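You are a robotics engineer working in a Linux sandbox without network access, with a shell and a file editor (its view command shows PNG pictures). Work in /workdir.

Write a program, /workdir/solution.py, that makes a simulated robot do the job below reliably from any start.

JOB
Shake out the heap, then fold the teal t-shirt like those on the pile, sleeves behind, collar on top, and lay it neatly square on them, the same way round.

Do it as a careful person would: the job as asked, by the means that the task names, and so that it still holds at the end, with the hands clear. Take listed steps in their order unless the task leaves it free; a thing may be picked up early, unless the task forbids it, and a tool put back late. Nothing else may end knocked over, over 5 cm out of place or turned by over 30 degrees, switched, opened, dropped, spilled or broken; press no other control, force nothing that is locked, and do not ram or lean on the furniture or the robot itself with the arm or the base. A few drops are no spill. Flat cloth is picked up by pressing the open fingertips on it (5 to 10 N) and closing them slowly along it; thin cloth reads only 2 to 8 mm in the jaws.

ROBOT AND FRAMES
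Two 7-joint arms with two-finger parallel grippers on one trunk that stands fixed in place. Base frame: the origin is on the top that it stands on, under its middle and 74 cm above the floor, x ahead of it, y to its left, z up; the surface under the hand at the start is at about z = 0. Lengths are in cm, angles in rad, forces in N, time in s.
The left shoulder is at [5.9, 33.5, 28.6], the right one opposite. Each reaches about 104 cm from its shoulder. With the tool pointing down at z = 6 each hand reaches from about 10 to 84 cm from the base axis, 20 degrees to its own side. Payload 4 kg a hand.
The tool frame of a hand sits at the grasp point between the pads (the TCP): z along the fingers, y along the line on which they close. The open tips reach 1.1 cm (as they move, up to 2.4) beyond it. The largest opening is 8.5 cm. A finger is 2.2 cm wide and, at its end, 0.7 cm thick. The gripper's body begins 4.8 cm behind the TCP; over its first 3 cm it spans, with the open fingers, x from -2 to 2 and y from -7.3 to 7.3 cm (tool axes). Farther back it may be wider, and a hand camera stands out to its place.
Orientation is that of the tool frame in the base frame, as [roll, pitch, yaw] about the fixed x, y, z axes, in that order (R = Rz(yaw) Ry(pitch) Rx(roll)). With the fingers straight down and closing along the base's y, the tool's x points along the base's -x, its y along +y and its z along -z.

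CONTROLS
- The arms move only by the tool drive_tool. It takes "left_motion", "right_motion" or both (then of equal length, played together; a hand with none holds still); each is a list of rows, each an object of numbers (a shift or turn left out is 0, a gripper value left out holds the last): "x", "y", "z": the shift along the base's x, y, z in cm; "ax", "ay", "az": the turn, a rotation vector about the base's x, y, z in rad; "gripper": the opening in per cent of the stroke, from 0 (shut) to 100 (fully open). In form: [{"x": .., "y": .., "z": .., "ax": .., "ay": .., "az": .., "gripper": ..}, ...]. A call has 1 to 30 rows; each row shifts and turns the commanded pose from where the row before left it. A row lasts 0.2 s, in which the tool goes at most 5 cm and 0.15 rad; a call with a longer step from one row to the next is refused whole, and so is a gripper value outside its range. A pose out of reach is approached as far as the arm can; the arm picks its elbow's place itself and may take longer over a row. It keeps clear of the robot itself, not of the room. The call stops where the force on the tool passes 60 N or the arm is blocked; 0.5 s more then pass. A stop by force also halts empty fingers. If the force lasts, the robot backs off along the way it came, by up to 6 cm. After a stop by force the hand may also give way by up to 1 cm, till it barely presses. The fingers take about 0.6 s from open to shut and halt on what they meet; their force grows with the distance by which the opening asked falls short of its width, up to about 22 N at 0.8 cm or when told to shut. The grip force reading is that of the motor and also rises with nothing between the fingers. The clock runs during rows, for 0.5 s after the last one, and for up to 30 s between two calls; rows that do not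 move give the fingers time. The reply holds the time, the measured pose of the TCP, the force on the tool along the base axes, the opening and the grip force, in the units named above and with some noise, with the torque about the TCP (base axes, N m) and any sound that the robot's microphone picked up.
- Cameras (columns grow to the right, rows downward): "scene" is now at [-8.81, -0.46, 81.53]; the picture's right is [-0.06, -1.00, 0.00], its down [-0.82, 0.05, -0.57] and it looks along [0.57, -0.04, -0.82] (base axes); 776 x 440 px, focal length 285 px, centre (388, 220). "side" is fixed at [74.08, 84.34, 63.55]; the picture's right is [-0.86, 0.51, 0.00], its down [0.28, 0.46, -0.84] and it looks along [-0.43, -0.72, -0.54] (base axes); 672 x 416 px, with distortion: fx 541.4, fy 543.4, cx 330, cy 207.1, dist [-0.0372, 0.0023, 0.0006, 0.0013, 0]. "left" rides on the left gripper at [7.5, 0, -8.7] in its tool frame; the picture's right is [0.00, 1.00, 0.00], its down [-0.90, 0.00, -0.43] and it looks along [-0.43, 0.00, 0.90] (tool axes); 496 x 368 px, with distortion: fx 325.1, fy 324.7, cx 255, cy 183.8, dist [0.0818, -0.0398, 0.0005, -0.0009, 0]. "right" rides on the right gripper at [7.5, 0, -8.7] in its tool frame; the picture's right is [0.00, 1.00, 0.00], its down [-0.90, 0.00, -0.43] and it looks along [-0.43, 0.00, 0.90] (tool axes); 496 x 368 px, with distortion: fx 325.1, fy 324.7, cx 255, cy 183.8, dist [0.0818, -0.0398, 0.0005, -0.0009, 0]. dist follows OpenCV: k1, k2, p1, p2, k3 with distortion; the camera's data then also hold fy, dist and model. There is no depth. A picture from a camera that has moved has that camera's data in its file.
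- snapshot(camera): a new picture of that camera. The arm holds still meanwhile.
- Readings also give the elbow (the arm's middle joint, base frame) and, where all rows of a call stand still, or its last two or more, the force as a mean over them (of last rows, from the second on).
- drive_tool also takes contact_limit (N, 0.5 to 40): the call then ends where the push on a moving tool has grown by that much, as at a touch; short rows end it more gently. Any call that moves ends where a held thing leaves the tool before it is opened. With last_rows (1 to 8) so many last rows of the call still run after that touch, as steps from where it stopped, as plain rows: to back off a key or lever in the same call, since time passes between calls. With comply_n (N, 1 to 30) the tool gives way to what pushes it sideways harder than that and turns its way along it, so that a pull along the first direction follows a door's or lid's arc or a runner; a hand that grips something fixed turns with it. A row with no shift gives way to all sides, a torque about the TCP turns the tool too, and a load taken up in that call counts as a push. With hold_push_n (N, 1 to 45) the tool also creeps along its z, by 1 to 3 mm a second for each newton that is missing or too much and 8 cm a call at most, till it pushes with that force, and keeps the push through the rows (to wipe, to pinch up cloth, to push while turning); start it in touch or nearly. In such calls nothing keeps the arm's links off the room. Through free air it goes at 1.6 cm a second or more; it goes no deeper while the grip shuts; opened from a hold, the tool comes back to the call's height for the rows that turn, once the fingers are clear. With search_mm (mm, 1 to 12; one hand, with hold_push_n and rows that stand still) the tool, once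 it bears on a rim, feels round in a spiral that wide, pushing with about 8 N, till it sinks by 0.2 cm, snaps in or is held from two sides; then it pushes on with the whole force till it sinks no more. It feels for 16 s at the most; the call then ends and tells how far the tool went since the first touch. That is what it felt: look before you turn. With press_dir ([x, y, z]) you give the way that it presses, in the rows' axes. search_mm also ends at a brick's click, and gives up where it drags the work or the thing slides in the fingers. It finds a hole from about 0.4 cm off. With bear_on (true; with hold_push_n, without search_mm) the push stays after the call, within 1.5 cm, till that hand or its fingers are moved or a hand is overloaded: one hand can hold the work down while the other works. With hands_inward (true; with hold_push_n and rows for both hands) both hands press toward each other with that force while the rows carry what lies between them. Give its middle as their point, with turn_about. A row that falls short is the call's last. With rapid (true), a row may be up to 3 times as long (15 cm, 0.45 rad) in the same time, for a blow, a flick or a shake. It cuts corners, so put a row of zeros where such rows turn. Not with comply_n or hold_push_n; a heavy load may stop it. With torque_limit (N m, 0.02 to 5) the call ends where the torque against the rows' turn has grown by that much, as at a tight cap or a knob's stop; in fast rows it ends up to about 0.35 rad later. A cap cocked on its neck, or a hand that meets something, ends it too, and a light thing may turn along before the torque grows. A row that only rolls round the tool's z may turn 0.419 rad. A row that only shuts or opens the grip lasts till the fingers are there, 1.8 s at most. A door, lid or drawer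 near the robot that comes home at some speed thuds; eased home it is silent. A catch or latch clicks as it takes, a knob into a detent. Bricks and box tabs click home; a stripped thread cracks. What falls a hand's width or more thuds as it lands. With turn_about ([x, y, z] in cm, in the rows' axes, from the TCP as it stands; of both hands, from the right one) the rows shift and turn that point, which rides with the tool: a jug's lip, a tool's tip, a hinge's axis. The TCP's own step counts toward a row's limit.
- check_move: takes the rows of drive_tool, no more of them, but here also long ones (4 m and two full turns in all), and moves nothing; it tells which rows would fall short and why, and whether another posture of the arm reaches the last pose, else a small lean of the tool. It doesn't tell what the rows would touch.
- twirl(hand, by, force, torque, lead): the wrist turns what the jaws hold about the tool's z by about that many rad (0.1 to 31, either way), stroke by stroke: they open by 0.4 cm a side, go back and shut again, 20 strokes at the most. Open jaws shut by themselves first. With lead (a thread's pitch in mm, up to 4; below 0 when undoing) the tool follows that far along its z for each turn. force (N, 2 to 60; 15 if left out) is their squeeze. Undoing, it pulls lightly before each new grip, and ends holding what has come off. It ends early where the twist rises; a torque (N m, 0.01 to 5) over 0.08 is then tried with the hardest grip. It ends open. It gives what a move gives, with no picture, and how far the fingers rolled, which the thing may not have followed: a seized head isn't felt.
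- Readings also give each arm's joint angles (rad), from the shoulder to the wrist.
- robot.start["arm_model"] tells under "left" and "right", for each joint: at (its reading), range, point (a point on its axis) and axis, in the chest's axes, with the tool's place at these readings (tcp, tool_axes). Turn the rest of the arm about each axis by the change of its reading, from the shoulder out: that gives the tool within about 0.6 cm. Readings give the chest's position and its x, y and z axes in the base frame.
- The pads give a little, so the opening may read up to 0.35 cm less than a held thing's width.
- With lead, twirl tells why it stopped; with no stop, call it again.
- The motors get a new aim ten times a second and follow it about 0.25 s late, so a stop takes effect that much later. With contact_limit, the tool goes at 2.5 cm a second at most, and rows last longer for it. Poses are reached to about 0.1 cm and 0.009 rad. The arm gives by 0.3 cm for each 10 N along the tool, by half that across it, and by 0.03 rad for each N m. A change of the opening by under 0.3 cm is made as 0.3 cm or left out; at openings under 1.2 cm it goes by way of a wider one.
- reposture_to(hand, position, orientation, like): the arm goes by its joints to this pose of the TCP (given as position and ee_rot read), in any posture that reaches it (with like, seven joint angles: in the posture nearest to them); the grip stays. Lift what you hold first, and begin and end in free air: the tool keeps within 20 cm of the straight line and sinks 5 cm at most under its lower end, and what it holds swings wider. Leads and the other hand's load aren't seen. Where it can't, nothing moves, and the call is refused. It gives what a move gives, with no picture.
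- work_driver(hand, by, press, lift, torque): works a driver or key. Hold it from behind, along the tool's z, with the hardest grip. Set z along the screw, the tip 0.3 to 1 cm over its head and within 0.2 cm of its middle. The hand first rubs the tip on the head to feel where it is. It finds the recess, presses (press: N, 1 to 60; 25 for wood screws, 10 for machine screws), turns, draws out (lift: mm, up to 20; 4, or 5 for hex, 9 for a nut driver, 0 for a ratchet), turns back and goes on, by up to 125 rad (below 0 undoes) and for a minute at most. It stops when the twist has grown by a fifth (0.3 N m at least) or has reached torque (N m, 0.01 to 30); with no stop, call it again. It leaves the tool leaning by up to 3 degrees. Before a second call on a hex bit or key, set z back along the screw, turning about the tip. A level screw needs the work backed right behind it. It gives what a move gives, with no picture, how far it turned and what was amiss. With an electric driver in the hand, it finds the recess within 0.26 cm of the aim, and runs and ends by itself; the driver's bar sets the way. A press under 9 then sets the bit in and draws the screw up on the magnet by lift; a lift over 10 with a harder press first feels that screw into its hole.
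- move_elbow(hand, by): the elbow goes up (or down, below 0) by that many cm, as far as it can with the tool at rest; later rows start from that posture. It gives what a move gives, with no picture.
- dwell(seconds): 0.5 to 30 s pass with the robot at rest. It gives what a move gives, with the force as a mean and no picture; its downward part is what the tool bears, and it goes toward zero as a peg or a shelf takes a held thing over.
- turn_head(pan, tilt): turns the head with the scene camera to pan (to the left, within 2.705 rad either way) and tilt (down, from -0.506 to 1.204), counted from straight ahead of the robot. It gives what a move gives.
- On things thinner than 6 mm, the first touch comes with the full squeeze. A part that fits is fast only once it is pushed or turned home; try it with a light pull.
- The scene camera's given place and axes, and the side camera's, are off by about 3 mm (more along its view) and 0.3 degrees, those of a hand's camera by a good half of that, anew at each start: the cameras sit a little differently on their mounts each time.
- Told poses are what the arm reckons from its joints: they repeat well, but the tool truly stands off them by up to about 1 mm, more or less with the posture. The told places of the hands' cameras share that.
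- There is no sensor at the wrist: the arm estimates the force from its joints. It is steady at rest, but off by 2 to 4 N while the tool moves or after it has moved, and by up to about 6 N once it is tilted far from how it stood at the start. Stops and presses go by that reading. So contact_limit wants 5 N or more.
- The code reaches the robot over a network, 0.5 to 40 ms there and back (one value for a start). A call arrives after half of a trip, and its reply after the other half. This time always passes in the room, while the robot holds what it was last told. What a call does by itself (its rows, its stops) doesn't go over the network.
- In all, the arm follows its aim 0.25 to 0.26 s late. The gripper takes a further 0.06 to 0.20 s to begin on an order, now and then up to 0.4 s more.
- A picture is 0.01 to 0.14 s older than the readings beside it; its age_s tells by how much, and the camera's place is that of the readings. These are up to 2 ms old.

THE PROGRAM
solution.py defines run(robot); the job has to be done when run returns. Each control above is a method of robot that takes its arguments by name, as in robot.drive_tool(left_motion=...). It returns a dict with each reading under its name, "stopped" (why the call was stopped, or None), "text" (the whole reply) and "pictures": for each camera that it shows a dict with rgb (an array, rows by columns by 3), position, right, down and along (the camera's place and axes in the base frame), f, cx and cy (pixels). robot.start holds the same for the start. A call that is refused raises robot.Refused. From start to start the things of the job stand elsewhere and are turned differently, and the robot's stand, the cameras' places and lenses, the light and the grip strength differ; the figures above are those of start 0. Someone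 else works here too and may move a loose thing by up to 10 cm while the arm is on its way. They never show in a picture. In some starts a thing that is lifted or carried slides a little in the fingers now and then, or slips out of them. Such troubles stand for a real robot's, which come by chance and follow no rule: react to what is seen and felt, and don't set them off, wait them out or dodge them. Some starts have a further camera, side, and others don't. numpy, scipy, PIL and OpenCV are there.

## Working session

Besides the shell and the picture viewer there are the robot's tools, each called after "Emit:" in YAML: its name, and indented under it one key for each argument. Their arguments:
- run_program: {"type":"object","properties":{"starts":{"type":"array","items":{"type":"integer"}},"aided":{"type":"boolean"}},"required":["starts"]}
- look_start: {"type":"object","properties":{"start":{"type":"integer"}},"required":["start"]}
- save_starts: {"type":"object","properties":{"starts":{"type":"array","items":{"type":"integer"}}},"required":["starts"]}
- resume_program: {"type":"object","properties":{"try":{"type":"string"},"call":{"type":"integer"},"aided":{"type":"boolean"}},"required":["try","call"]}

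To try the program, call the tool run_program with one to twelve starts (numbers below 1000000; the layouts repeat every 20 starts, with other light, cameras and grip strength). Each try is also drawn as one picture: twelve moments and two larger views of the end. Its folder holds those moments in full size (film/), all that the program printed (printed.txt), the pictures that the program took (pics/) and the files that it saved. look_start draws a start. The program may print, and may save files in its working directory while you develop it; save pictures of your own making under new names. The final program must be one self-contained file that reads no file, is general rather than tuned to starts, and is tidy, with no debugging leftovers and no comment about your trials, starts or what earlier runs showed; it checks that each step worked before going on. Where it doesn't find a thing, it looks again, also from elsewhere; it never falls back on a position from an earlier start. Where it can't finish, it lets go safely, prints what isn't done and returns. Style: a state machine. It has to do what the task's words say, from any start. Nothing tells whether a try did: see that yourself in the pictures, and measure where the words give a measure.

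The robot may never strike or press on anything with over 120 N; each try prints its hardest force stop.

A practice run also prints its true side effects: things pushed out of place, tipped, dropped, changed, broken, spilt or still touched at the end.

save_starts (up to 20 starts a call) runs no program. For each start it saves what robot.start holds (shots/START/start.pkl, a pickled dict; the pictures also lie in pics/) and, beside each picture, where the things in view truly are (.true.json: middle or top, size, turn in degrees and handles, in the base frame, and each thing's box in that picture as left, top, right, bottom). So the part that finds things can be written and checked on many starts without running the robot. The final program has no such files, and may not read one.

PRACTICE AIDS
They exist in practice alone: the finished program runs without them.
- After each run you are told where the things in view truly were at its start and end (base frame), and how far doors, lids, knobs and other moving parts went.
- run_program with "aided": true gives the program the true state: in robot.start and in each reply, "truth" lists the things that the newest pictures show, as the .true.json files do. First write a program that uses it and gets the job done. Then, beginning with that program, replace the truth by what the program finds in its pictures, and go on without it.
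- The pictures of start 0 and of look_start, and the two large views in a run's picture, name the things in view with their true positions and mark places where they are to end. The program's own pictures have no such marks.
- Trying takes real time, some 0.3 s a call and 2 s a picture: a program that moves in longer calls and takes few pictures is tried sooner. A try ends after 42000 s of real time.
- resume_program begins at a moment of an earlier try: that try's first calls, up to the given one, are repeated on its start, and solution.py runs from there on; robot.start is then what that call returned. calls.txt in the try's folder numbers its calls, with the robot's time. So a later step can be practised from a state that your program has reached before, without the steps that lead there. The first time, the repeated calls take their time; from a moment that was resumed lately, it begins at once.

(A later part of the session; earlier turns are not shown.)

```bash
cd /workdir && cat src/e_plan.py
```

```text
# ---------------------------------------------------------------- planning
# Tracks are the ways (2, n, 6) of two pinched points, in pattern axes or in those of a lay.
# The last two poses of a track that lays cloth down are those by which the open hand leaves it.

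TUNE = dict(side_opening=42, side_inset=0.6, hem_drag=6.0, side_drag=5.0, half_opening=42, half_inset=0.8,
            sweep=5.0, pack_opening=62, pack_inset=1.5, pack_tilt=0.1, relax=2.5, side_relax=2.5,
            settle=3, closing=5, onward=1.0, inward=1.0, hem_tilt=0.0)
STROKE = 8.5
GRIP_SPACING = 7.5           # of the hands from the middle line, where they hold an end of the folded shirt
SPLAY = 0.1
BOARD_RIM = np.array([2.7, 1.3])         # by so much the board is longer and wider than the shirts on it
LANE = np.array([[-9, 23.0], [9, 23], [9, -31], [-9, -31]])          # the shirt drawn out by one hand
LANE_ENDS = np.array([[0, 21.0], [0, -29]])
SHEET = np.array([[-27, 23.0], [27, 23], [16, -9], [-16, -9]])       # the shirt laid down by its two ends


class Hold:
    """Two corners by which the shirt is hung up.

    They are pinched at insets, and the cloth then hangs from the points, so deep and so far beyond the hands."""

    def __init__(self, corners, insets, points, depth, overhang):
        self.corners, self.insets, self.points = np.array(corners), np.array(insets), np.array(points)
        self.depth, self.overhang, self.span = depth, overhang, length(self.points[1] - self.points[0])

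    def axes(self, side):
        """The points on one side of the pattern, the line through them and the way out of the shirt."""
        points = on_side(self.points, side)
        line = unit(points[1] - points[0])
        return points, line, left_of(line) * np.sign(left_of(line) @ (points[0] - MIDDLE))

    def side_for(self, line, front):
        """The side whose lay puts the front down, for hands along a line and the way that the front faces."""
        _, own_line, out = self.axes(1)
        return int(np.sign((left_of(own_line) @ out) * (left_of(line) @ front)))

    def tracks(self, side, span):
        points, line, out = self.axes(side)
        ends = points.mean(0) + np.outer([-0.5, 0.5], line * span)
        drag = TUNE["hem_drag" if self is BY_HEM else "side_drag"]
        return np.array([lay_track(end, out, self.depth, heading_of(line), drag, sign * line)
                         for sign, end in zip((1, -1), ends)])


BY_SIDE = Hold([HEM, CUFF], [[-0.7, 1.6], [-1.7, -0.6]], [[15.0, 1.4], [19.6, 41.8]], 47.0, 2.0)
BY_HEM = Hold([HEM, -HEM], [[-1.5, 0.7], [1.5, 0.7]], [[15.4, 2.4], [-15.4, 2.4]], 43.0, 5.0)


def gathered(opening, inset):
    """How much of an edge a pinch takes between the jaws."""
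    return inset + STROKE * opening / 200


def carried(start, end, shares):
    """Poses (2, n, 6) on the way between two pairs of poses, which keep their distance as the pair turns."""
    shares, lines = np.asarray(shares, float), [pair[1, :2] - pair[0, :2] for pair in (start, end)]
    way = start[:, None] + (end - start)[:, None] * shares[:, None]
    half = 0.5 * np.interp(shares, [0, 1], length(np.array(lines)))[:, None] * direction(
        heading_of(lines[0]) + shares * wrap(heading_of(lines[1]) - heading_of(lines[0])))
    way[..., :2] = way[..., :2].mean(0) + np.array([-half, half])
    return way


def with_leaving(track, off, rise, up=(0.0, 0.0)):
    """The track, and then the poses that draw the open fingers off the cloth and up, with these level shifts."""
    clear = shifted(track[-1], off, rise)
    return np.r_[track, [clear, shifted(clear, up, 6.0)]]


def lay_track(end, way, depth, heading, drag, inward=(0.0, 0.0)):
    """Lays cloth that hangs depth below the hand along the way, so that the hand ends at end.

    The hand leaves inward, which frees a finger that has got between the two plies."""
    back = np.array([depth + drag, depth + drag, 0.5 * depth + 0.7 * drag, 5.0, 0.0])
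    z = np.array([depth + 5.0, depth + 1.0, 0.5 * depth, 3.5, 1.0])
    inward = TUNE["inward"] * np.asarray(inward)
    return with_leaving(poses(end - back[:, None] * way, z, heading), TUNE["onward"] * way + inward, 1.5, inward)


def arc(start, end, floor, heading, lean=(0.0, 0.0)):
    """A track over a half circle from start to end, which it reaches at the height floor."""
    turn = np.linspace(0, np.pi, 7)
    way, radius = unit(np.subtract(end, start)), length(np.subtract(end, start)) / 2
    z = 0.85 * radius * np.sin(turn) + floor * np.minimum(turn, 1.0)
    return poses(start + way * radius * (1 - np.cos(turn))[:, None], z, heading, lean)


def side_fold_tracks(side, starts=None, creases=(10.3, 10.3)):
    """Folds one side, with its sleeve, over onto the back."""
    starts = on_side([[16.4, 1.5], [22.0, 35.0]], side) if starts is None else starts
    tracks = []
    for start, crease in zip(starts, creases):
        held = side * start[0] - gathered(TUNE["side_opening"], 0.0)
        tracks.append(with_leaving(arc(start, [side * (2 * crease - held), start[1]], 1.3, np.pi / 2),
                                   [-side * TUNE["sweep"], 0.0], 0.5))
    return np.array(tracks)


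def half_fold_tracks(hem=(-1.0, -1.0), crease=22.0, spacing=8.7):
    """Folds the hem up to the shoulders."""
    inset, held = TUNE["half_inset"], gathered(TUNE["half_opening"], TUNE["half_inset"])
    return np.array([with_leaving(
        arc([side * spacing, edge + inset], [side * spacing, 2 * crease - edge - held], 1.8, 0.0,
            lean_towards([-side, 0], SPLAY)), [0.0, 2.5], 0.3) for side, edge in zip((1, -1), hem)])


def pair(along, z, lean=0.0):
    """Tracks of both hands on an end of the folded shirt; along and lean may differ between the hands."""
    along, lean = (np.broadcast_to(values, (2, len(z))) for values in (along, lean))
    return np.array([poses(np.c_[np.full(len(z), side * GRIP_SPACING), along[i]], z, 0.0,
                           lean_towards([-side, 0], SPLAY) + lean_towards([0, 1.0], lean[i]))
                     for i, side in enumerate((1, -1))])


def lifting_tracks(fold=(22.0, 22.0)):
    """Lifts the folded shirt by its fold till it hangs."""
    along = np.array(fold)[:, None] + TUNE["pack_inset"] + [0.0, 1.0, 2.0, 1.0]
    return pair(along, [0.0, 5.0, 15.0, 27.0], TUNE["pack_tilt"] * np.array([1, 1, 0, 0]))


def stacking_tracks(top, end, leans):
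    """Lays the hanging folded shirt from the collar end of a pile that is top high, till the hands are at end."""
    along = np.r_[-7.0, end * np.array([0.0, 0.36, 0.68, 0.86, 1.0])]
    z = top + np.array([20.7, 18.0, 14.0, 7.5, 4.0, 2.2])
    tracks = pair(along, z, np.outer(leans, [0.0, 0.2, 0.6, 1.0, 1.0, 1.0]))
    return np.array([with_leaving(track, [0.0, 2.5], 1.0) for track in tracks])


LEANS = list(itertools.product((0.0, 0.3, 0.55), repeat=2))


def dotted(polygon):
    """Points on and within a polygon."""
    rim = np.concatenate([np.linspace(a, b, int(length(b - a) / 4) + 1, endpoint=False)
                          for a, b in zip(polygon, np.roll(polygon, -1, 0))])
    centre = polygon.mean(0)
    return np.r_[rim, centre + 0.6 * (rim[::2] - centre), [centre]]


def merit(*margins):
    """Margins as one figure, in which the tightest counts most."""
    return -2 * np.log(np.sum(np.exp(-np.array(margins) / 2), axis=0))


class Planner:
    """Chooses where on the free table the shirt is laid."""

    def __init__(self, table, pile):
        distances = np.array([length(PLACES - SHOULDER[hand][:2]) for hand in HANDS]).min(0)
        self.pile, self.off_pile = pile, -signed_distance(filled(pile.footprint(BOARD_RIM)))
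        self.on_table = signed_distance(table)
        self.room = signed_distance(table & ~filled(pile.footprint(1.3)) & (length(PLACES) > 7.5)
                                    & (distances > 6.0) & (distances < 71.0))
        self.lanes = self.places(LANE, [(LANE_ENDS[0], LANE_ENDS[1] + [u, 0]) for u in (-4, 4)])
        self.sheets = self.places(SHEET, [SHEET[:2], SHEET[1:3], SHEET[::3], SHEET[2:]])
        stackings = pile.frame.tracks(np.array([stacking_tracks(pile.top, 19.5, leans) for leans in LEANS]))
        self.first = max(HANDS, key=lambda hand: best_margin(stackings, [hand]).max())
        flats, clearance = self.roomy(np.clip(PATTERN, [-22, 0], [22, 99]) * [1, 1.03] - [0, 0.5], 5, 24)
        askew = np.abs(wrap(flats.neck - pile.frame.neck))
        lay = self.margin(flats.tracks(BY_HEM.tracks(1, 34.0)[:, [0, 4]]))
        self.flats = self.best_of(flats, merit(clearance + 1.0, lay + 2.0, *self.folding_margins(flats)) - 1.5 * askew)
        spreads, clearance = self.roomy(np.clip(PATTERN, [-23, 0], [23, 42]), 10, 24)
        lift = self.margin(spreads.tracks(poses(BY_HEM.points[:, None], [0.0, 12.0])))
        turn = np.abs(wrap(spreads.neck - self.flats[0].neck[0]))
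        self.spreads = self.best_of(spreads, merit(clearance, lift, 8 * (1.7 - turn)))

    def clear(self, tracks):
        """How far the fingertips on tracks (..., 2, n, 6) keep off the pile."""
        return np.maximum(sample(self.off_pile, tracks[..., :2]) - 2.0,
                          tracks[..., 2] - self.pile.top - 1.0).min((-1, -2))

    def margin(self, tracks, firsts=HANDS):
        return np.minimum(best_margin(tracks, firsts), self.clear(tracks) + 1.0)

    def places(self, polygon, pairs):
        """Frames for a shape of the shirt, and their merit where it is to be pinched again at pairs of points."""
        frames, clearance = self.roomy(polygon, 15, 50)
        tracks = [frames.tracks(poses(np.array(pair), 0.0, heading_of(pair[1] - pair[0]))[:, None]) for pair in pairs]
        return self.best_of(frames, merit(clearance, *(self.margin(track) for track in tracks)))

    @staticmethod
    def best_of(frames, merits):
        best = np.argsort(-merits)[:160]
        return Frame(frames.middle[best], frames.neck[best]), merits[best]

    def roomy(self, polygon, step, keep):
        """For each turn, the few frames in which a polygon has the most room, and that room."""
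        middles = PLACES[::8, ::8][self.room[::8, ::8] > -30].reshape(-1, 2)
        middles = middles[(middles[:, 0] > 8) & (np.abs(middles[:, 1]) < 45)]
        points, found = dotted(polygon) - MIDDLE, []
        for neck in np.radians(np.arange(0, 360, step)):
            room = sample(self.room, middles[:, None] + turned(points, neck - np.pi / 2))
            clearance = room.min(1) + 0.02 * np.minimum(room, 8).mean(1)
            found += [(*middles[i], neck, clearance[i]) for i in np.argsort(-clearance)[:keep]]
        found = np.array(found)
        found = found[found[:, 3] > min(found[:, 3].max(), 2.0) - 5.0]
        return Frame(found[:, :2], found[:, 2]), found[:, 3]

    def folding_margins(self, frames):
        """The margins of the folds, and of taking the folded shirt to the pile."""
        for tracks in (side_fold_tracks(1), side_fold_tracks(-1), half_fold_tracks()):
            yield self.margin(frames.tracks(tracks[:, [0, 3, 6]]))
        yield self.margin(frames.tracks(lifting_tracks()[:, ::3]), [self.first])
        yield 8 * (1.6 - np.abs(wrap(frames.neck - self.pile.frame.neck)))

    def stacking(self, frame, fold, end):
        """The margin and the paths that take the folded shirt by its fold and lay it on the pile."""
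        lifting, options = frame.tracks(lifting_tracks(fold)), []
        for leans in LEANS:
            laying = self.pile.frame.tracks(stacking_tracks(self.pile.top, end, leans))
            laying[..., 3] = lifting[0, 0, 3] + wrap(laying[0, 0, 3] - lifting[0, 0, 3])
            between = carried(lifting[:, -1], laying[:, 0], [0.33, 0.67])
            margin, paths = both_hands(np.concatenate([lifting, between, laying], 1), self.first)
            options.append((min(margin, 1.0) - 0.5 * sum(leans), margin, paths))
        return max(options, key=lambda option: option[0])[1:]

    def lane(self, hand):
        """The path on which one hand draws the hanging shirt out over the table."""
        frames, merits = self.lanes
        paths = frames.tracks(lay_track(MIDDLE, np.array([0.0, 1.0]), 54.0, 0.0, 3.0))
        paths[..., 3] = azimuth(hand, paths)
        paths = reaching(hand, paths)
        margin = ease({hand: finer(paths), HANDS[hand == "left"]: PARKED[HANDS[hand == "left"]][None, None]})
        inland = sample(self.on_table, paths[:, 0, :2]) - 4.0
        return paths[merit(merits, margin, inland, self.clear(paths[:, None])).argmax()]

    def two_hand_lay(self, places, tracks, first, now, overhang=0.0):
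        """The best lay at one of the places for hands that are at the poses now, with the hand first on track 0."""
        hands = (first, HANDS[first == "left"])
        tracks = places[0].tracks(tracks)
        line = heading_of(now[hands[1]][:2] - now[hands[0]][:2])
        turn = wrap(heading_of(tracks[:, 1, 0, :2] - tracks[:, 0, 0, :2]) - line)
        paths = {}
        for i, hand in enumerate(hands):
            tracks[:, i, :, 3] = (now[hand][3] + turn)[:, None]
            paths[hand] = reaching(hand, tracks[:, i])
        whole = {hand: finer(np.concatenate([np.broadcast_to(now[hand], path[:, :1].shape), path[:, [0, 2, 5]]], 1))
                 for hand, path in paths.items()}
        ends = tracks[:, :, 0, :2]
        beyond = overhang * unit(ends[:, 1] - ends[:, 0])
        off_mast = length(np.linspace(ends[:, 0] - beyond, ends[:, 1] + beyond, 12)).min(0) - 3.0
        merits = merit(places[1], ease(whole), self.clear(tracks) + 1.0, off_mast, 10 * (1.9 - np.abs(turn)))
        best = merits.argmax()
        return merits[best], {hand: path[best] for hand, path in paths.items()}, best

    def sheet_lay(self, now):
        """The best lay of the shirt that hangs between its two ends."""
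        half = length(now["left"][:2] - now["right"][:2]) / 2
        tracks = np.array([lay_track(MIDDLE + [sign * half, 0], np.array([0.0, 1.0]), 33.0, 0.0, 5.0, [-sign, 0])
                           for sign in (-1, 1)])
        return max((self.two_hand_lay(self.sheets, tracks, hand, now) for hand in HANDS), key=lambda lay: lay[0])

    def flat_lay(self, hold, now, first, side):
        """The best lay of the shirt that hangs open."""
        tracks = hold.tracks(side, length(now["left"][:2] - now["right"][:2]))
        places = self.flats if hold is BY_HEM else self.spreads
        return self.two_hand_lay(places, tracks, first, now, hold.overhang)
```

```bash
cd /workdir && cat src/b_see.py src/c_shirt.py
```

```text
# ---------------------------------------------------------------- seeing
# Pictures are laid flat onto a map of the table: index [i, j] is the place ORIGIN + CELL * (i, j).

CELL = 0.25
ORIGIN = np.array([-15.0, -75.0])
MAP_SHAPE = (440, 600)
PLACES = ORIGIN + CELL * np.moveaxis(np.indices(MAP_SHAPE), 0, -1)


def to_map(xy):
    return (np.asarray(xy, float) - ORIGIN) / CELL


def sample(layer, xy):
    index = np.clip(np.rint(to_map(xy)).astype(int), 0, np.array(MAP_SHAPE) - 1)
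    return layer[index[..., 0], index[..., 1]]


def filled(polygon):
    mask = np.zeros(MAP_SHAPE, np.uint8)
    cv2.fillPoly(mask, [np.rint(to_map(polygon)[:, ::-1] * 16).astype(np.int32)], 1, shift=4)
    return mask > 0


def disc(radius):
    size = 2 * int(round(radius / CELL)) + 1
    return cv2.getStructuringElement(cv2.MORPH_ELLIPSE, (size, size))


def morph(mask, operation, radius):
    return cv2.morphologyEx(mask.astype(np.uint8), operation, disc(radius)) > 0


def signed_distance(mask):
    """Distance in cm from the mask's edge, positive inside."""
    inside = mask.astype(np.uint8)
    distance = [cv2.distanceTransform(m, cv2.DIST_L2, 5) for m in (inside, 1 - inside)]
    return CELL * np.where(mask, distance[0] - 0.5, 0.5 - distance[1])


def blobs(mask, least_area):
    """The connected parts of a mask with their holes filled, largest first."""
    contours, _ = cv2.findContours(mask.astype(np.uint8), cv2.RETR_EXTERNAL, cv2.CHAIN_APPROX_NONE)
    parts = []
    for contour in sorted(contours, key=cv2.contourArea, reverse=True):
        if cv2.contourArea(contour) * CELL ** 2 >= least_area:
            parts.append(cv2.drawContours(np.zeros(mask.shape, np.uint8), [contour], 0, 1, -1) > 0)
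    return parts


def outline(mask):
    contours, _ = cv2.findContours(mask.astype(np.uint8), cv2.RETR_EXTERNAL, cv2.CHAIN_APPROX_NONE)
    return ORIGIN + CELL * np.concatenate(contours)[:, 0, ::-1]


def hull(points):
    return cv2.convexHull(np.asarray(points, np.float32))[:, 0].astype(float)


def area(mask):
    return np.count_nonzero(mask) * CELL ** 2


def project(picture, xyz):
    """Column, row and depth of points in a picture."""
    offset = np.asarray(xyz, float) - picture["position"]
    depth = offset @ np.asarray(picture["along"])
    ahead = np.maximum(depth, 1.0)
    x, y = offset @ np.asarray(picture["right"]) / ahead, offset @ np.asarray(picture["down"]) / ahead
    lost = depth < 1.0
    if picture.get("dist") is not None:
        k1, k2, p1, p2, k3 = picture["dist"]
        r2 = x * x + y * y
        lost = lost | (r2 > 1.4)
        gain = 1 + r2 * (k1 + r2 * (k2 + r2 * k3))
        x, y = (x * gain + 2 * p1 * x * y + p2 * (r2 + 2 * x * x),
                y * gain + p1 * (r2 + 2 * y * y) + 2 * p2 * x * y)
    column = picture["cx"] + picture["f"] * x
    row = picture["cy"] + picture.get("fy", picture["f"]) * y
    return np.where(lost, -1e3, column), np.where(lost, -1e3, row), depth


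def unblocked(picture, spheres, on_hand):
    """The pixels of a picture that neither the spheres nor a hand camera's open fingers hide."""
    free = np.ones(picture["rgb"].shape[:2], np.uint8)
    pinhole = dict(picture, dist=None)
    for sphere in spheres:
        sight = sphere[:3] - picture["position"]
        across = unit(np.cross(sight, picture["right"]))
        turn = np.linspace(0, 2 * np.pi, 12, endpoint=False)[:, None]
        rim = sphere[:3] + 1.15 * sphere[3] * (np.cos(turn) * across
                                               + np.sin(turn) * unit(np.cross(sight, across)))
        column, row, depth = project(pinhole, rim)
        if depth.min() > 8:
            cv2.fillConvexPoly(free, np.rint(np.c_[column, row]).astype(np.int32), 0)
    if on_hand:
        row, column = np.indices(free.shape)
        free[(row > picture["cy"] + 0.11 * picture["f"])
             & (np.abs(column - picture["cx"]) > 0.29 * picture["f"])] = 0
    free[:2] = free[-2:] = free[:, :2] = free[:, -2:] = 0
    return free


def without(picture, corners):
    """The picture with the convex body that has these corners blanked out."""
    column, row, _ = project(dict(picture, dist=None), corners)
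    free = picture["free"].copy()
    cv2.fillConvexPoly(free, np.rint(hull(np.c_[column, row])).astype(np.int32), 0)
    return dict(picture, free=free)


def resample(picture, xyz):
    """Colours that a picture shows at the points xyz (rows, columns, 3), and where it shows any."""
    column, row, _ = (a.astype(np.float32) for a in project(picture, xyz))
    colour = cv2.remap(picture["rgb"], column, row, cv2.INTER_LINEAR)
    seen = cv2.remap(picture["free"], column, row, cv2.INTER_NEAREST) > 0
    return cv2.GaussianBlur(colour.astype(np.float32), (0, 0), 0.7) + 1, seen


def is_teal(colour):
    r, g, b = np.moveaxis(colour, -1, 0)
    return (r < 0.62 * np.minimum(g, b)) & (g > 22) & (b < 1.4 * g) & (g < 1.3 * b)


def is_yellow(colour):
    r, g, b = np.moveaxis(colour, -1, 0)
    return (b < 0.55 * g) & (r > 0.8 * g) & (r < 1.3 * g) & (g > 60)


def is_wood(colour):
    r, g, b = np.moveaxis(colour, -1, 0)
    return (r > 1.08 * g) & (r < 1.6 * g) & (b < 0.85 * g)


class View:
    """Pictures laid flat at a height; the first picture that shows a place counts."""

    def __init__(self, pictures, height):
        self.colour = np.ones(MAP_SHAPE + (3,), np.float32)
        self.seen = np.zeros(MAP_SHAPE, bool)
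        for picture in reversed(pictures):
            colour, seen = resample(picture, at_height(PLACES, height))
            self.colour[seen] = colour[seen]
            self.seen |= seen
        self.teal = is_teal(self.colour) & self.seen
        self.yellow = is_yellow(self.colour) & self.seen


def find_table(view):
    """The table top: the hull of the even grey that lies in front of the mast."""
    chroma = view.colour / view.colour[..., 1:2]
    near = view.seen & ~view.teal & (length(PLACES - [18, 0]) < 22)
    tint, level = np.median(chroma[near], 0), np.median(view.colour[near][:, 1])
    grey = (view.seen & (np.abs(chroma - tint).max(-1) < 0.09)
            & (np.abs(np.log(view.colour[..., 1] / level)) < 0.55))
    parts = [p for p in blobs(morph(grey, cv2.MORPH_OPEN, 1.5), 100) if (p & near).any()]
    return filled(hull(np.concatenate([outline(p) for p in parts]))) if parts else None


def rectangle(mask):
    """Middle, angle and sizes of the rectangle that fits a mask, unmoved by small ears."""
    points = PLACES[mask]
    some = points[::5]

    def extent(cloud, angle):
        return np.percentile(turned(cloud, -angle), [2, 98], axis=0)

    angles = np.radians(np.arange(0, 90, 3.0))
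    for step in (0.5, None):
        angle = min(angles, key=lambda a: np.prod(np.diff(extent(some, a), axis=0)))
        if step:
            angles = angle + np.radians(np.arange(-3, 3.1, step))
    low, high = extent(points, angle)
    return turned((low + high) / 2, angle), angle, (high - low) / 0.96


# ---------------------------------------------------------------- the shirt's pattern
# Pattern axes: u across the shirt, v from the hem to the neck. Face down, +u is the wearer's right.

HEM, CUFF = np.array([17.0, 0.0]), np.array([27.5, 33.0])
HALF_PATTERN = np.array([HEM, [17.0, 26.5], [20.6, 25.2], CUFF, [16.3, 41.8], [6.5, 45.5], [2.5, 44.0]])
PATTERN = np.r_[HALF_PATTERN, HALF_PATTERN[::-1] * [-1, 1]]
MIDDLE = np.array([0.0, 23.0])
PANEL = np.array([[-12.0, 4.0], [12.0, 4.0], [12.0, 38.0], [-12.0, 38.0]])      # what shows of the folded shirt
TORSO = np.arange(4.0, 21.0, 2.0)                                                # heights below the sleeves


def on_side(point, side):
    return np.asarray(point, float) * [side, 1]


class Frame:
    """Places of the pattern on the table; many at once where middle and neck have leading axes."""

    def __init__(self, middle, neck):
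        self.middle, self.neck = np.asarray(middle, float), np.asarray(neck, float)

    def along(self, vectors):
        vectors = np.asarray(vectors, float)
        shape = self.neck.shape + (1,) * vectors.ndim
        return turned(vectors, self.neck.reshape(shape) - np.pi / 2)

    def to_table(self, points):
        points = np.asarray(points, float)
        shape = self.neck.shape + (1,) * (points.ndim - 1) + (2,)
        return self.middle.reshape(shape) + self.along(points - MIDDLE)

    def to_pattern(self, points):
        return turned(points - self.middle, np.pi / 2 - self.neck) + MIDDLE

    def tracks(self, local):
        """Poses given in pattern axes, on the table."""
        turn = self.neck.reshape(self.neck.shape + (1,) * (local.ndim - 1)) - np.pi / 2
        return poses(self.to_table(local[..., :2]), local[..., 2], local[..., 3] + turn,
                     self.along(local[..., 4:]))


def mirrored(points, normal, offset):
    return points - 2 * (points @ normal - offset)[..., None] * normal


def folded_pattern(angle, offset):
    """The pattern about its middle, folded once: the part that stays and the flap."""
    normal, points = direction(angle), PATTERN - MIDDLE
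    beyond = points @ normal - offset
    parts = ([], [])
    for i, j in zip(range(-1, len(points) - 1), range(len(points))):
        if (beyond[i] > 0) != (beyond[j] > 0):
            cut = points[i] + (points[j] - points[i]) * beyond[i] / (beyond[i] - beyond[j])
            parts[0].append(cut)
            parts[1].append(cut)
        parts[int(beyond[j] > 0)].append(points[j])
    return np.reshape(parts[0], (-1, 2)), mirrored(np.reshape(parts[1], (-1, 2)), normal, offset)


WINDOW, WINDOW_CELL, RAYS = 160, 0.5, 72


def drawn(polygons):
    """Polygons about the origin, drawn into a square window."""
    window = np.zeros((WINDOW, WINDOW), np.uint8)
    for polygon in polygons:
        if len(polygon) > 2:
            corners = (polygon[:, ::-1] / WINDOW_CELL + WINDOW // 2) * 64
            cv2.fillPoly(window, [corners.astype(np.int32)], 1, shift=6)
    return window


def star(window):
    """A window's centroid, and how far the shape reaches from it along each ray."""
    moments = cv2.moments(window, True)
    centre = np.array([moments["m01"], moments["m10"]]) / moments["m00"]
    steps = np.arange(0, 80.0)
    rays = (centre + direction(np.arange(RAYS) * 2 * np.pi / RAYS)[:, None] * steps[:, None]).astype(np.float32)
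    inside = cv2.remap(window, rays[..., 1], rays[..., 0], cv2.INTER_NEAREST)
    return (centre - WINDOW // 2) * WINDOW_CELL, (inside * steps).max(1) * WINDOW_CELL


class Fit:
    """The pattern, flat or folded once, as it fits an outline."""

    def __init__(self, values, cost, overlap):
        self.frame = Frame(values[:2], values[2] + np.pi / 2)
        self.fold = values[3:]
        self.cost, self.overlap = cost, overlap

    def beyond_fold(self, point):
        return (point - MIDDLE) @ direction(self.fold[0]) - self.fold[1]

    def layers(self):
        return [self.frame.to_table(part + MIDDLE) for part in folded_pattern(*self.fold)]

    def locate(self, point, vectors):
        """Where a point of the pattern lies, and how directions at it run."""
        vectors = np.asarray(vectors, float)
        if self.beyond_fold(point) > 0:
            normal = direction(self.fold[0])
            point = mirrored(point - MIDDLE, normal, self.fold[1]) + MIDDLE
            vectors = mirrored(vectors, normal, 0.0)
        return self.frame.to_table(point), self.frame.along(vectors)

    def cover(self, point):
        """How deep a point of the pattern lies within the other layer."""
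        other = self.layers()[int(self.beyond_fold(point) <= 0)]
        if len(other) < 3:
            return -np.inf
        place = self.locate(point, [0, 1])[0]
        return cv2.pointPolygonTest(other.astype(np.float32), tuple(map(float, place)), True)


class Matcher:
    """Fits the pattern to the shirt's outline."""

    NO_FOLD = (0.0, 99.0)

    def __init__(self):
        self.folds = [self.NO_FOLD]
        for angle in np.radians(np.arange(0, 360, 7.5)):
            reach = ((PATTERN - MIDDLE) @ direction(angle)).max()
            self.folds += [(angle, offset) for offset in np.arange(0, reach - 3, 2.0)]
        centres, stars = zip(*(star(drawn(folded_pattern(*fold))) for fold in self.folds))
        self.centres, self.stars = np.array(centres), np.array(stars)

    def fit(self, mask, seen, flat):
        """Fits to a mask, the best first."""
        origin = PLACES[mask].mean(0)
        places = origin + WINDOW_CELL * (np.moveaxis(np.indices((WINDOW, WINDOW)), 0, -1) - WINDOW // 2)
        depth, known = sample(signed_distance(mask), places), sample(seen | mask, places)
        shape = (depth > -0.2).astype(np.uint8)
        weight = (known * np.minimum(0.5 + np.abs(depth), 3.0)).astype(np.float32)
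        centre, reach = star(shape)
        count = 1 if flat else len(self.folds)
        misses = np.stack([np.abs(self.stars[:count] - np.roll(reach, -k)).mean(1) for k in range(RAYS)], 1)

        def model(values):
            fold = values[3:] if len(values) > 3 else self.NO_FOLD
            return drawn([turned(part, values[2]) + values[:2] for part in folded_pattern(*fold)])

        def cost(values):
            return float(np.vdot(weight, model(values) ^ shape)) * WINDOW_CELL ** 2 / 170

        seeds = []
        for index in np.argsort(misses, axis=None)[:400]:
            which, turn = divmod(index, RAYS)
            turn *= 2 * np.pi / RAYS
            seed = np.r_[centre - turned(self.centres[which], turn), turn, self.folds[which]]
            if len(seeds) < (2 if flat else 10) and all(
                    max(abs(wrap(seed[2] - s[2])), abs(wrap(seed[3] - s[3]))) > 0.4 for s in seeds):
                seeds.append(seed)
        fits = []
        for seed in seeds:
            seed = seed[:3] if flat else seed
            simplex = np.r_[[seed], seed + np.diag([1.5, 1.5, 0.08, 0.1, 1.5][:len(seed)])]
            best = minimize(cost, seed, method="Nelder-Mead",
                            options=dict(initial_simplex=simplex, maxfev=220, xatol=0.01, fatol=0.002))
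            ours, theirs = (model(best.x) > 0) & known, shape > 0
            values = np.r_[best.x[:2] + origin, best.x[2:], self.NO_FOLD if flat else ()]
            fits.append(Fit(values, best.fun, np.sum(ours & theirs) / np.sum(ours | theirs)))
        return sorted(fits, key=lambda fit: fit.cost)


class Shape:
    """The shirt as it lies, in the axes of a frame. The frame is first squared up to the sides at the heights."""

    def __init__(self, mask, frame, heights=()):
        self.mask, self.frame, self.heights = mask, frame, np.asarray(heights, float)
        self.points = frame.to_pattern(PLACES[mask])
        for _ in range(2 if len(heights) else 0):
            slope, offset = np.polyfit(self.heights - MIDDLE[1], self.sides().mean(0), 1)
            self.frame = Frame(self.frame.to_table(MIDDLE + [offset, 0]), self.frame.neck - np.clip(slope, -0.2, 0.2))
            self.points = self.frame.to_pattern(PLACES[mask])

    def reach(self, axis, sign, stations):
        """The shirt's last coordinate along an axis, at stations on the other axis."""
        lines = [self.points[np.abs(self.points[:, 1 - axis] - station) < 0.4, axis] for station in stations]
        return np.array([sign * np.max(sign * line) if len(line) else MIDDLE[axis] for line in lines])

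    def sides(self):
        return np.array([self.reach(0, side, self.heights) for side in (1, -1)])

    def widths(self):
        return -np.diff(self.sides(), axis=0)[0]

    def ends(self, across):
        return np.array([self.reach(1, sign, across) for sign in (-1, 1)])

    def sleeve(self, side):
        """The outermost place at which a sleeve can be pinched."""
        inner = on_side(self.frame.to_pattern(PLACES[morph(self.mask, cv2.MORPH_ERODE, 1.0)]), side)
        inner = inner[np.abs(inner[:, 1] - 35.0) < 6.0]
        out = inner[:, 0] - 0.25 * np.abs(inner[:, 1] - 36.0)
        return on_side(inner[out > out.max() - 0.2].mean(0), side)


def creased(view, region):
    """The share of a region that lies in the shade of a crease."""
    light = np.log(view.colour[..., 1:].sum(-1))
    weight = region.astype(np.float32)
    around = cv2.GaussianBlur(light * weight, (0, 0), 2.0 / CELL) / (cv2.GaussianBlur(weight, (0, 0), 2.0 / CELL) + 1e-6)
    return np.mean((cv2.GaussianBlur(light, (0, 0), 0.3 / CELL) - around)[region] < -0.07)


def corner_near(rim, place, outward, radius):
    """The outline's outermost point in a direction near a place, or None where it has no corner."""
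    near = rim[length(rim - place) < radius]
    if not len(near):
        return None
    out = near @ outward
    corner = near[out > out.max() - 0.25].mean(0)
    return corner if length(corner - place) < radius - 0.6 else None


def tip_of(mask, towards):
    """The mask's outermost point in a direction, and the way that it points."""
    rim, points = outline(mask), PLACES[mask]
    out = rim @ towards
    near = rim[(out > out.max() - 0.4) & (length(rim - rim[out.argmax()]) < 3)]
    tip = near.mean(0)
    return tip, unit(tip - points[length(points - tip) < 5].mean(0))


def longest_way(mask):
    """The direction and length of a mask's longest chord."""
    corners = hull(outline(mask))
    chords = (corners[:, None] - corners).reshape(-1, 2)
    chord = chords[length(chords).argmax()]
    return unit(chord), length(chord)
```

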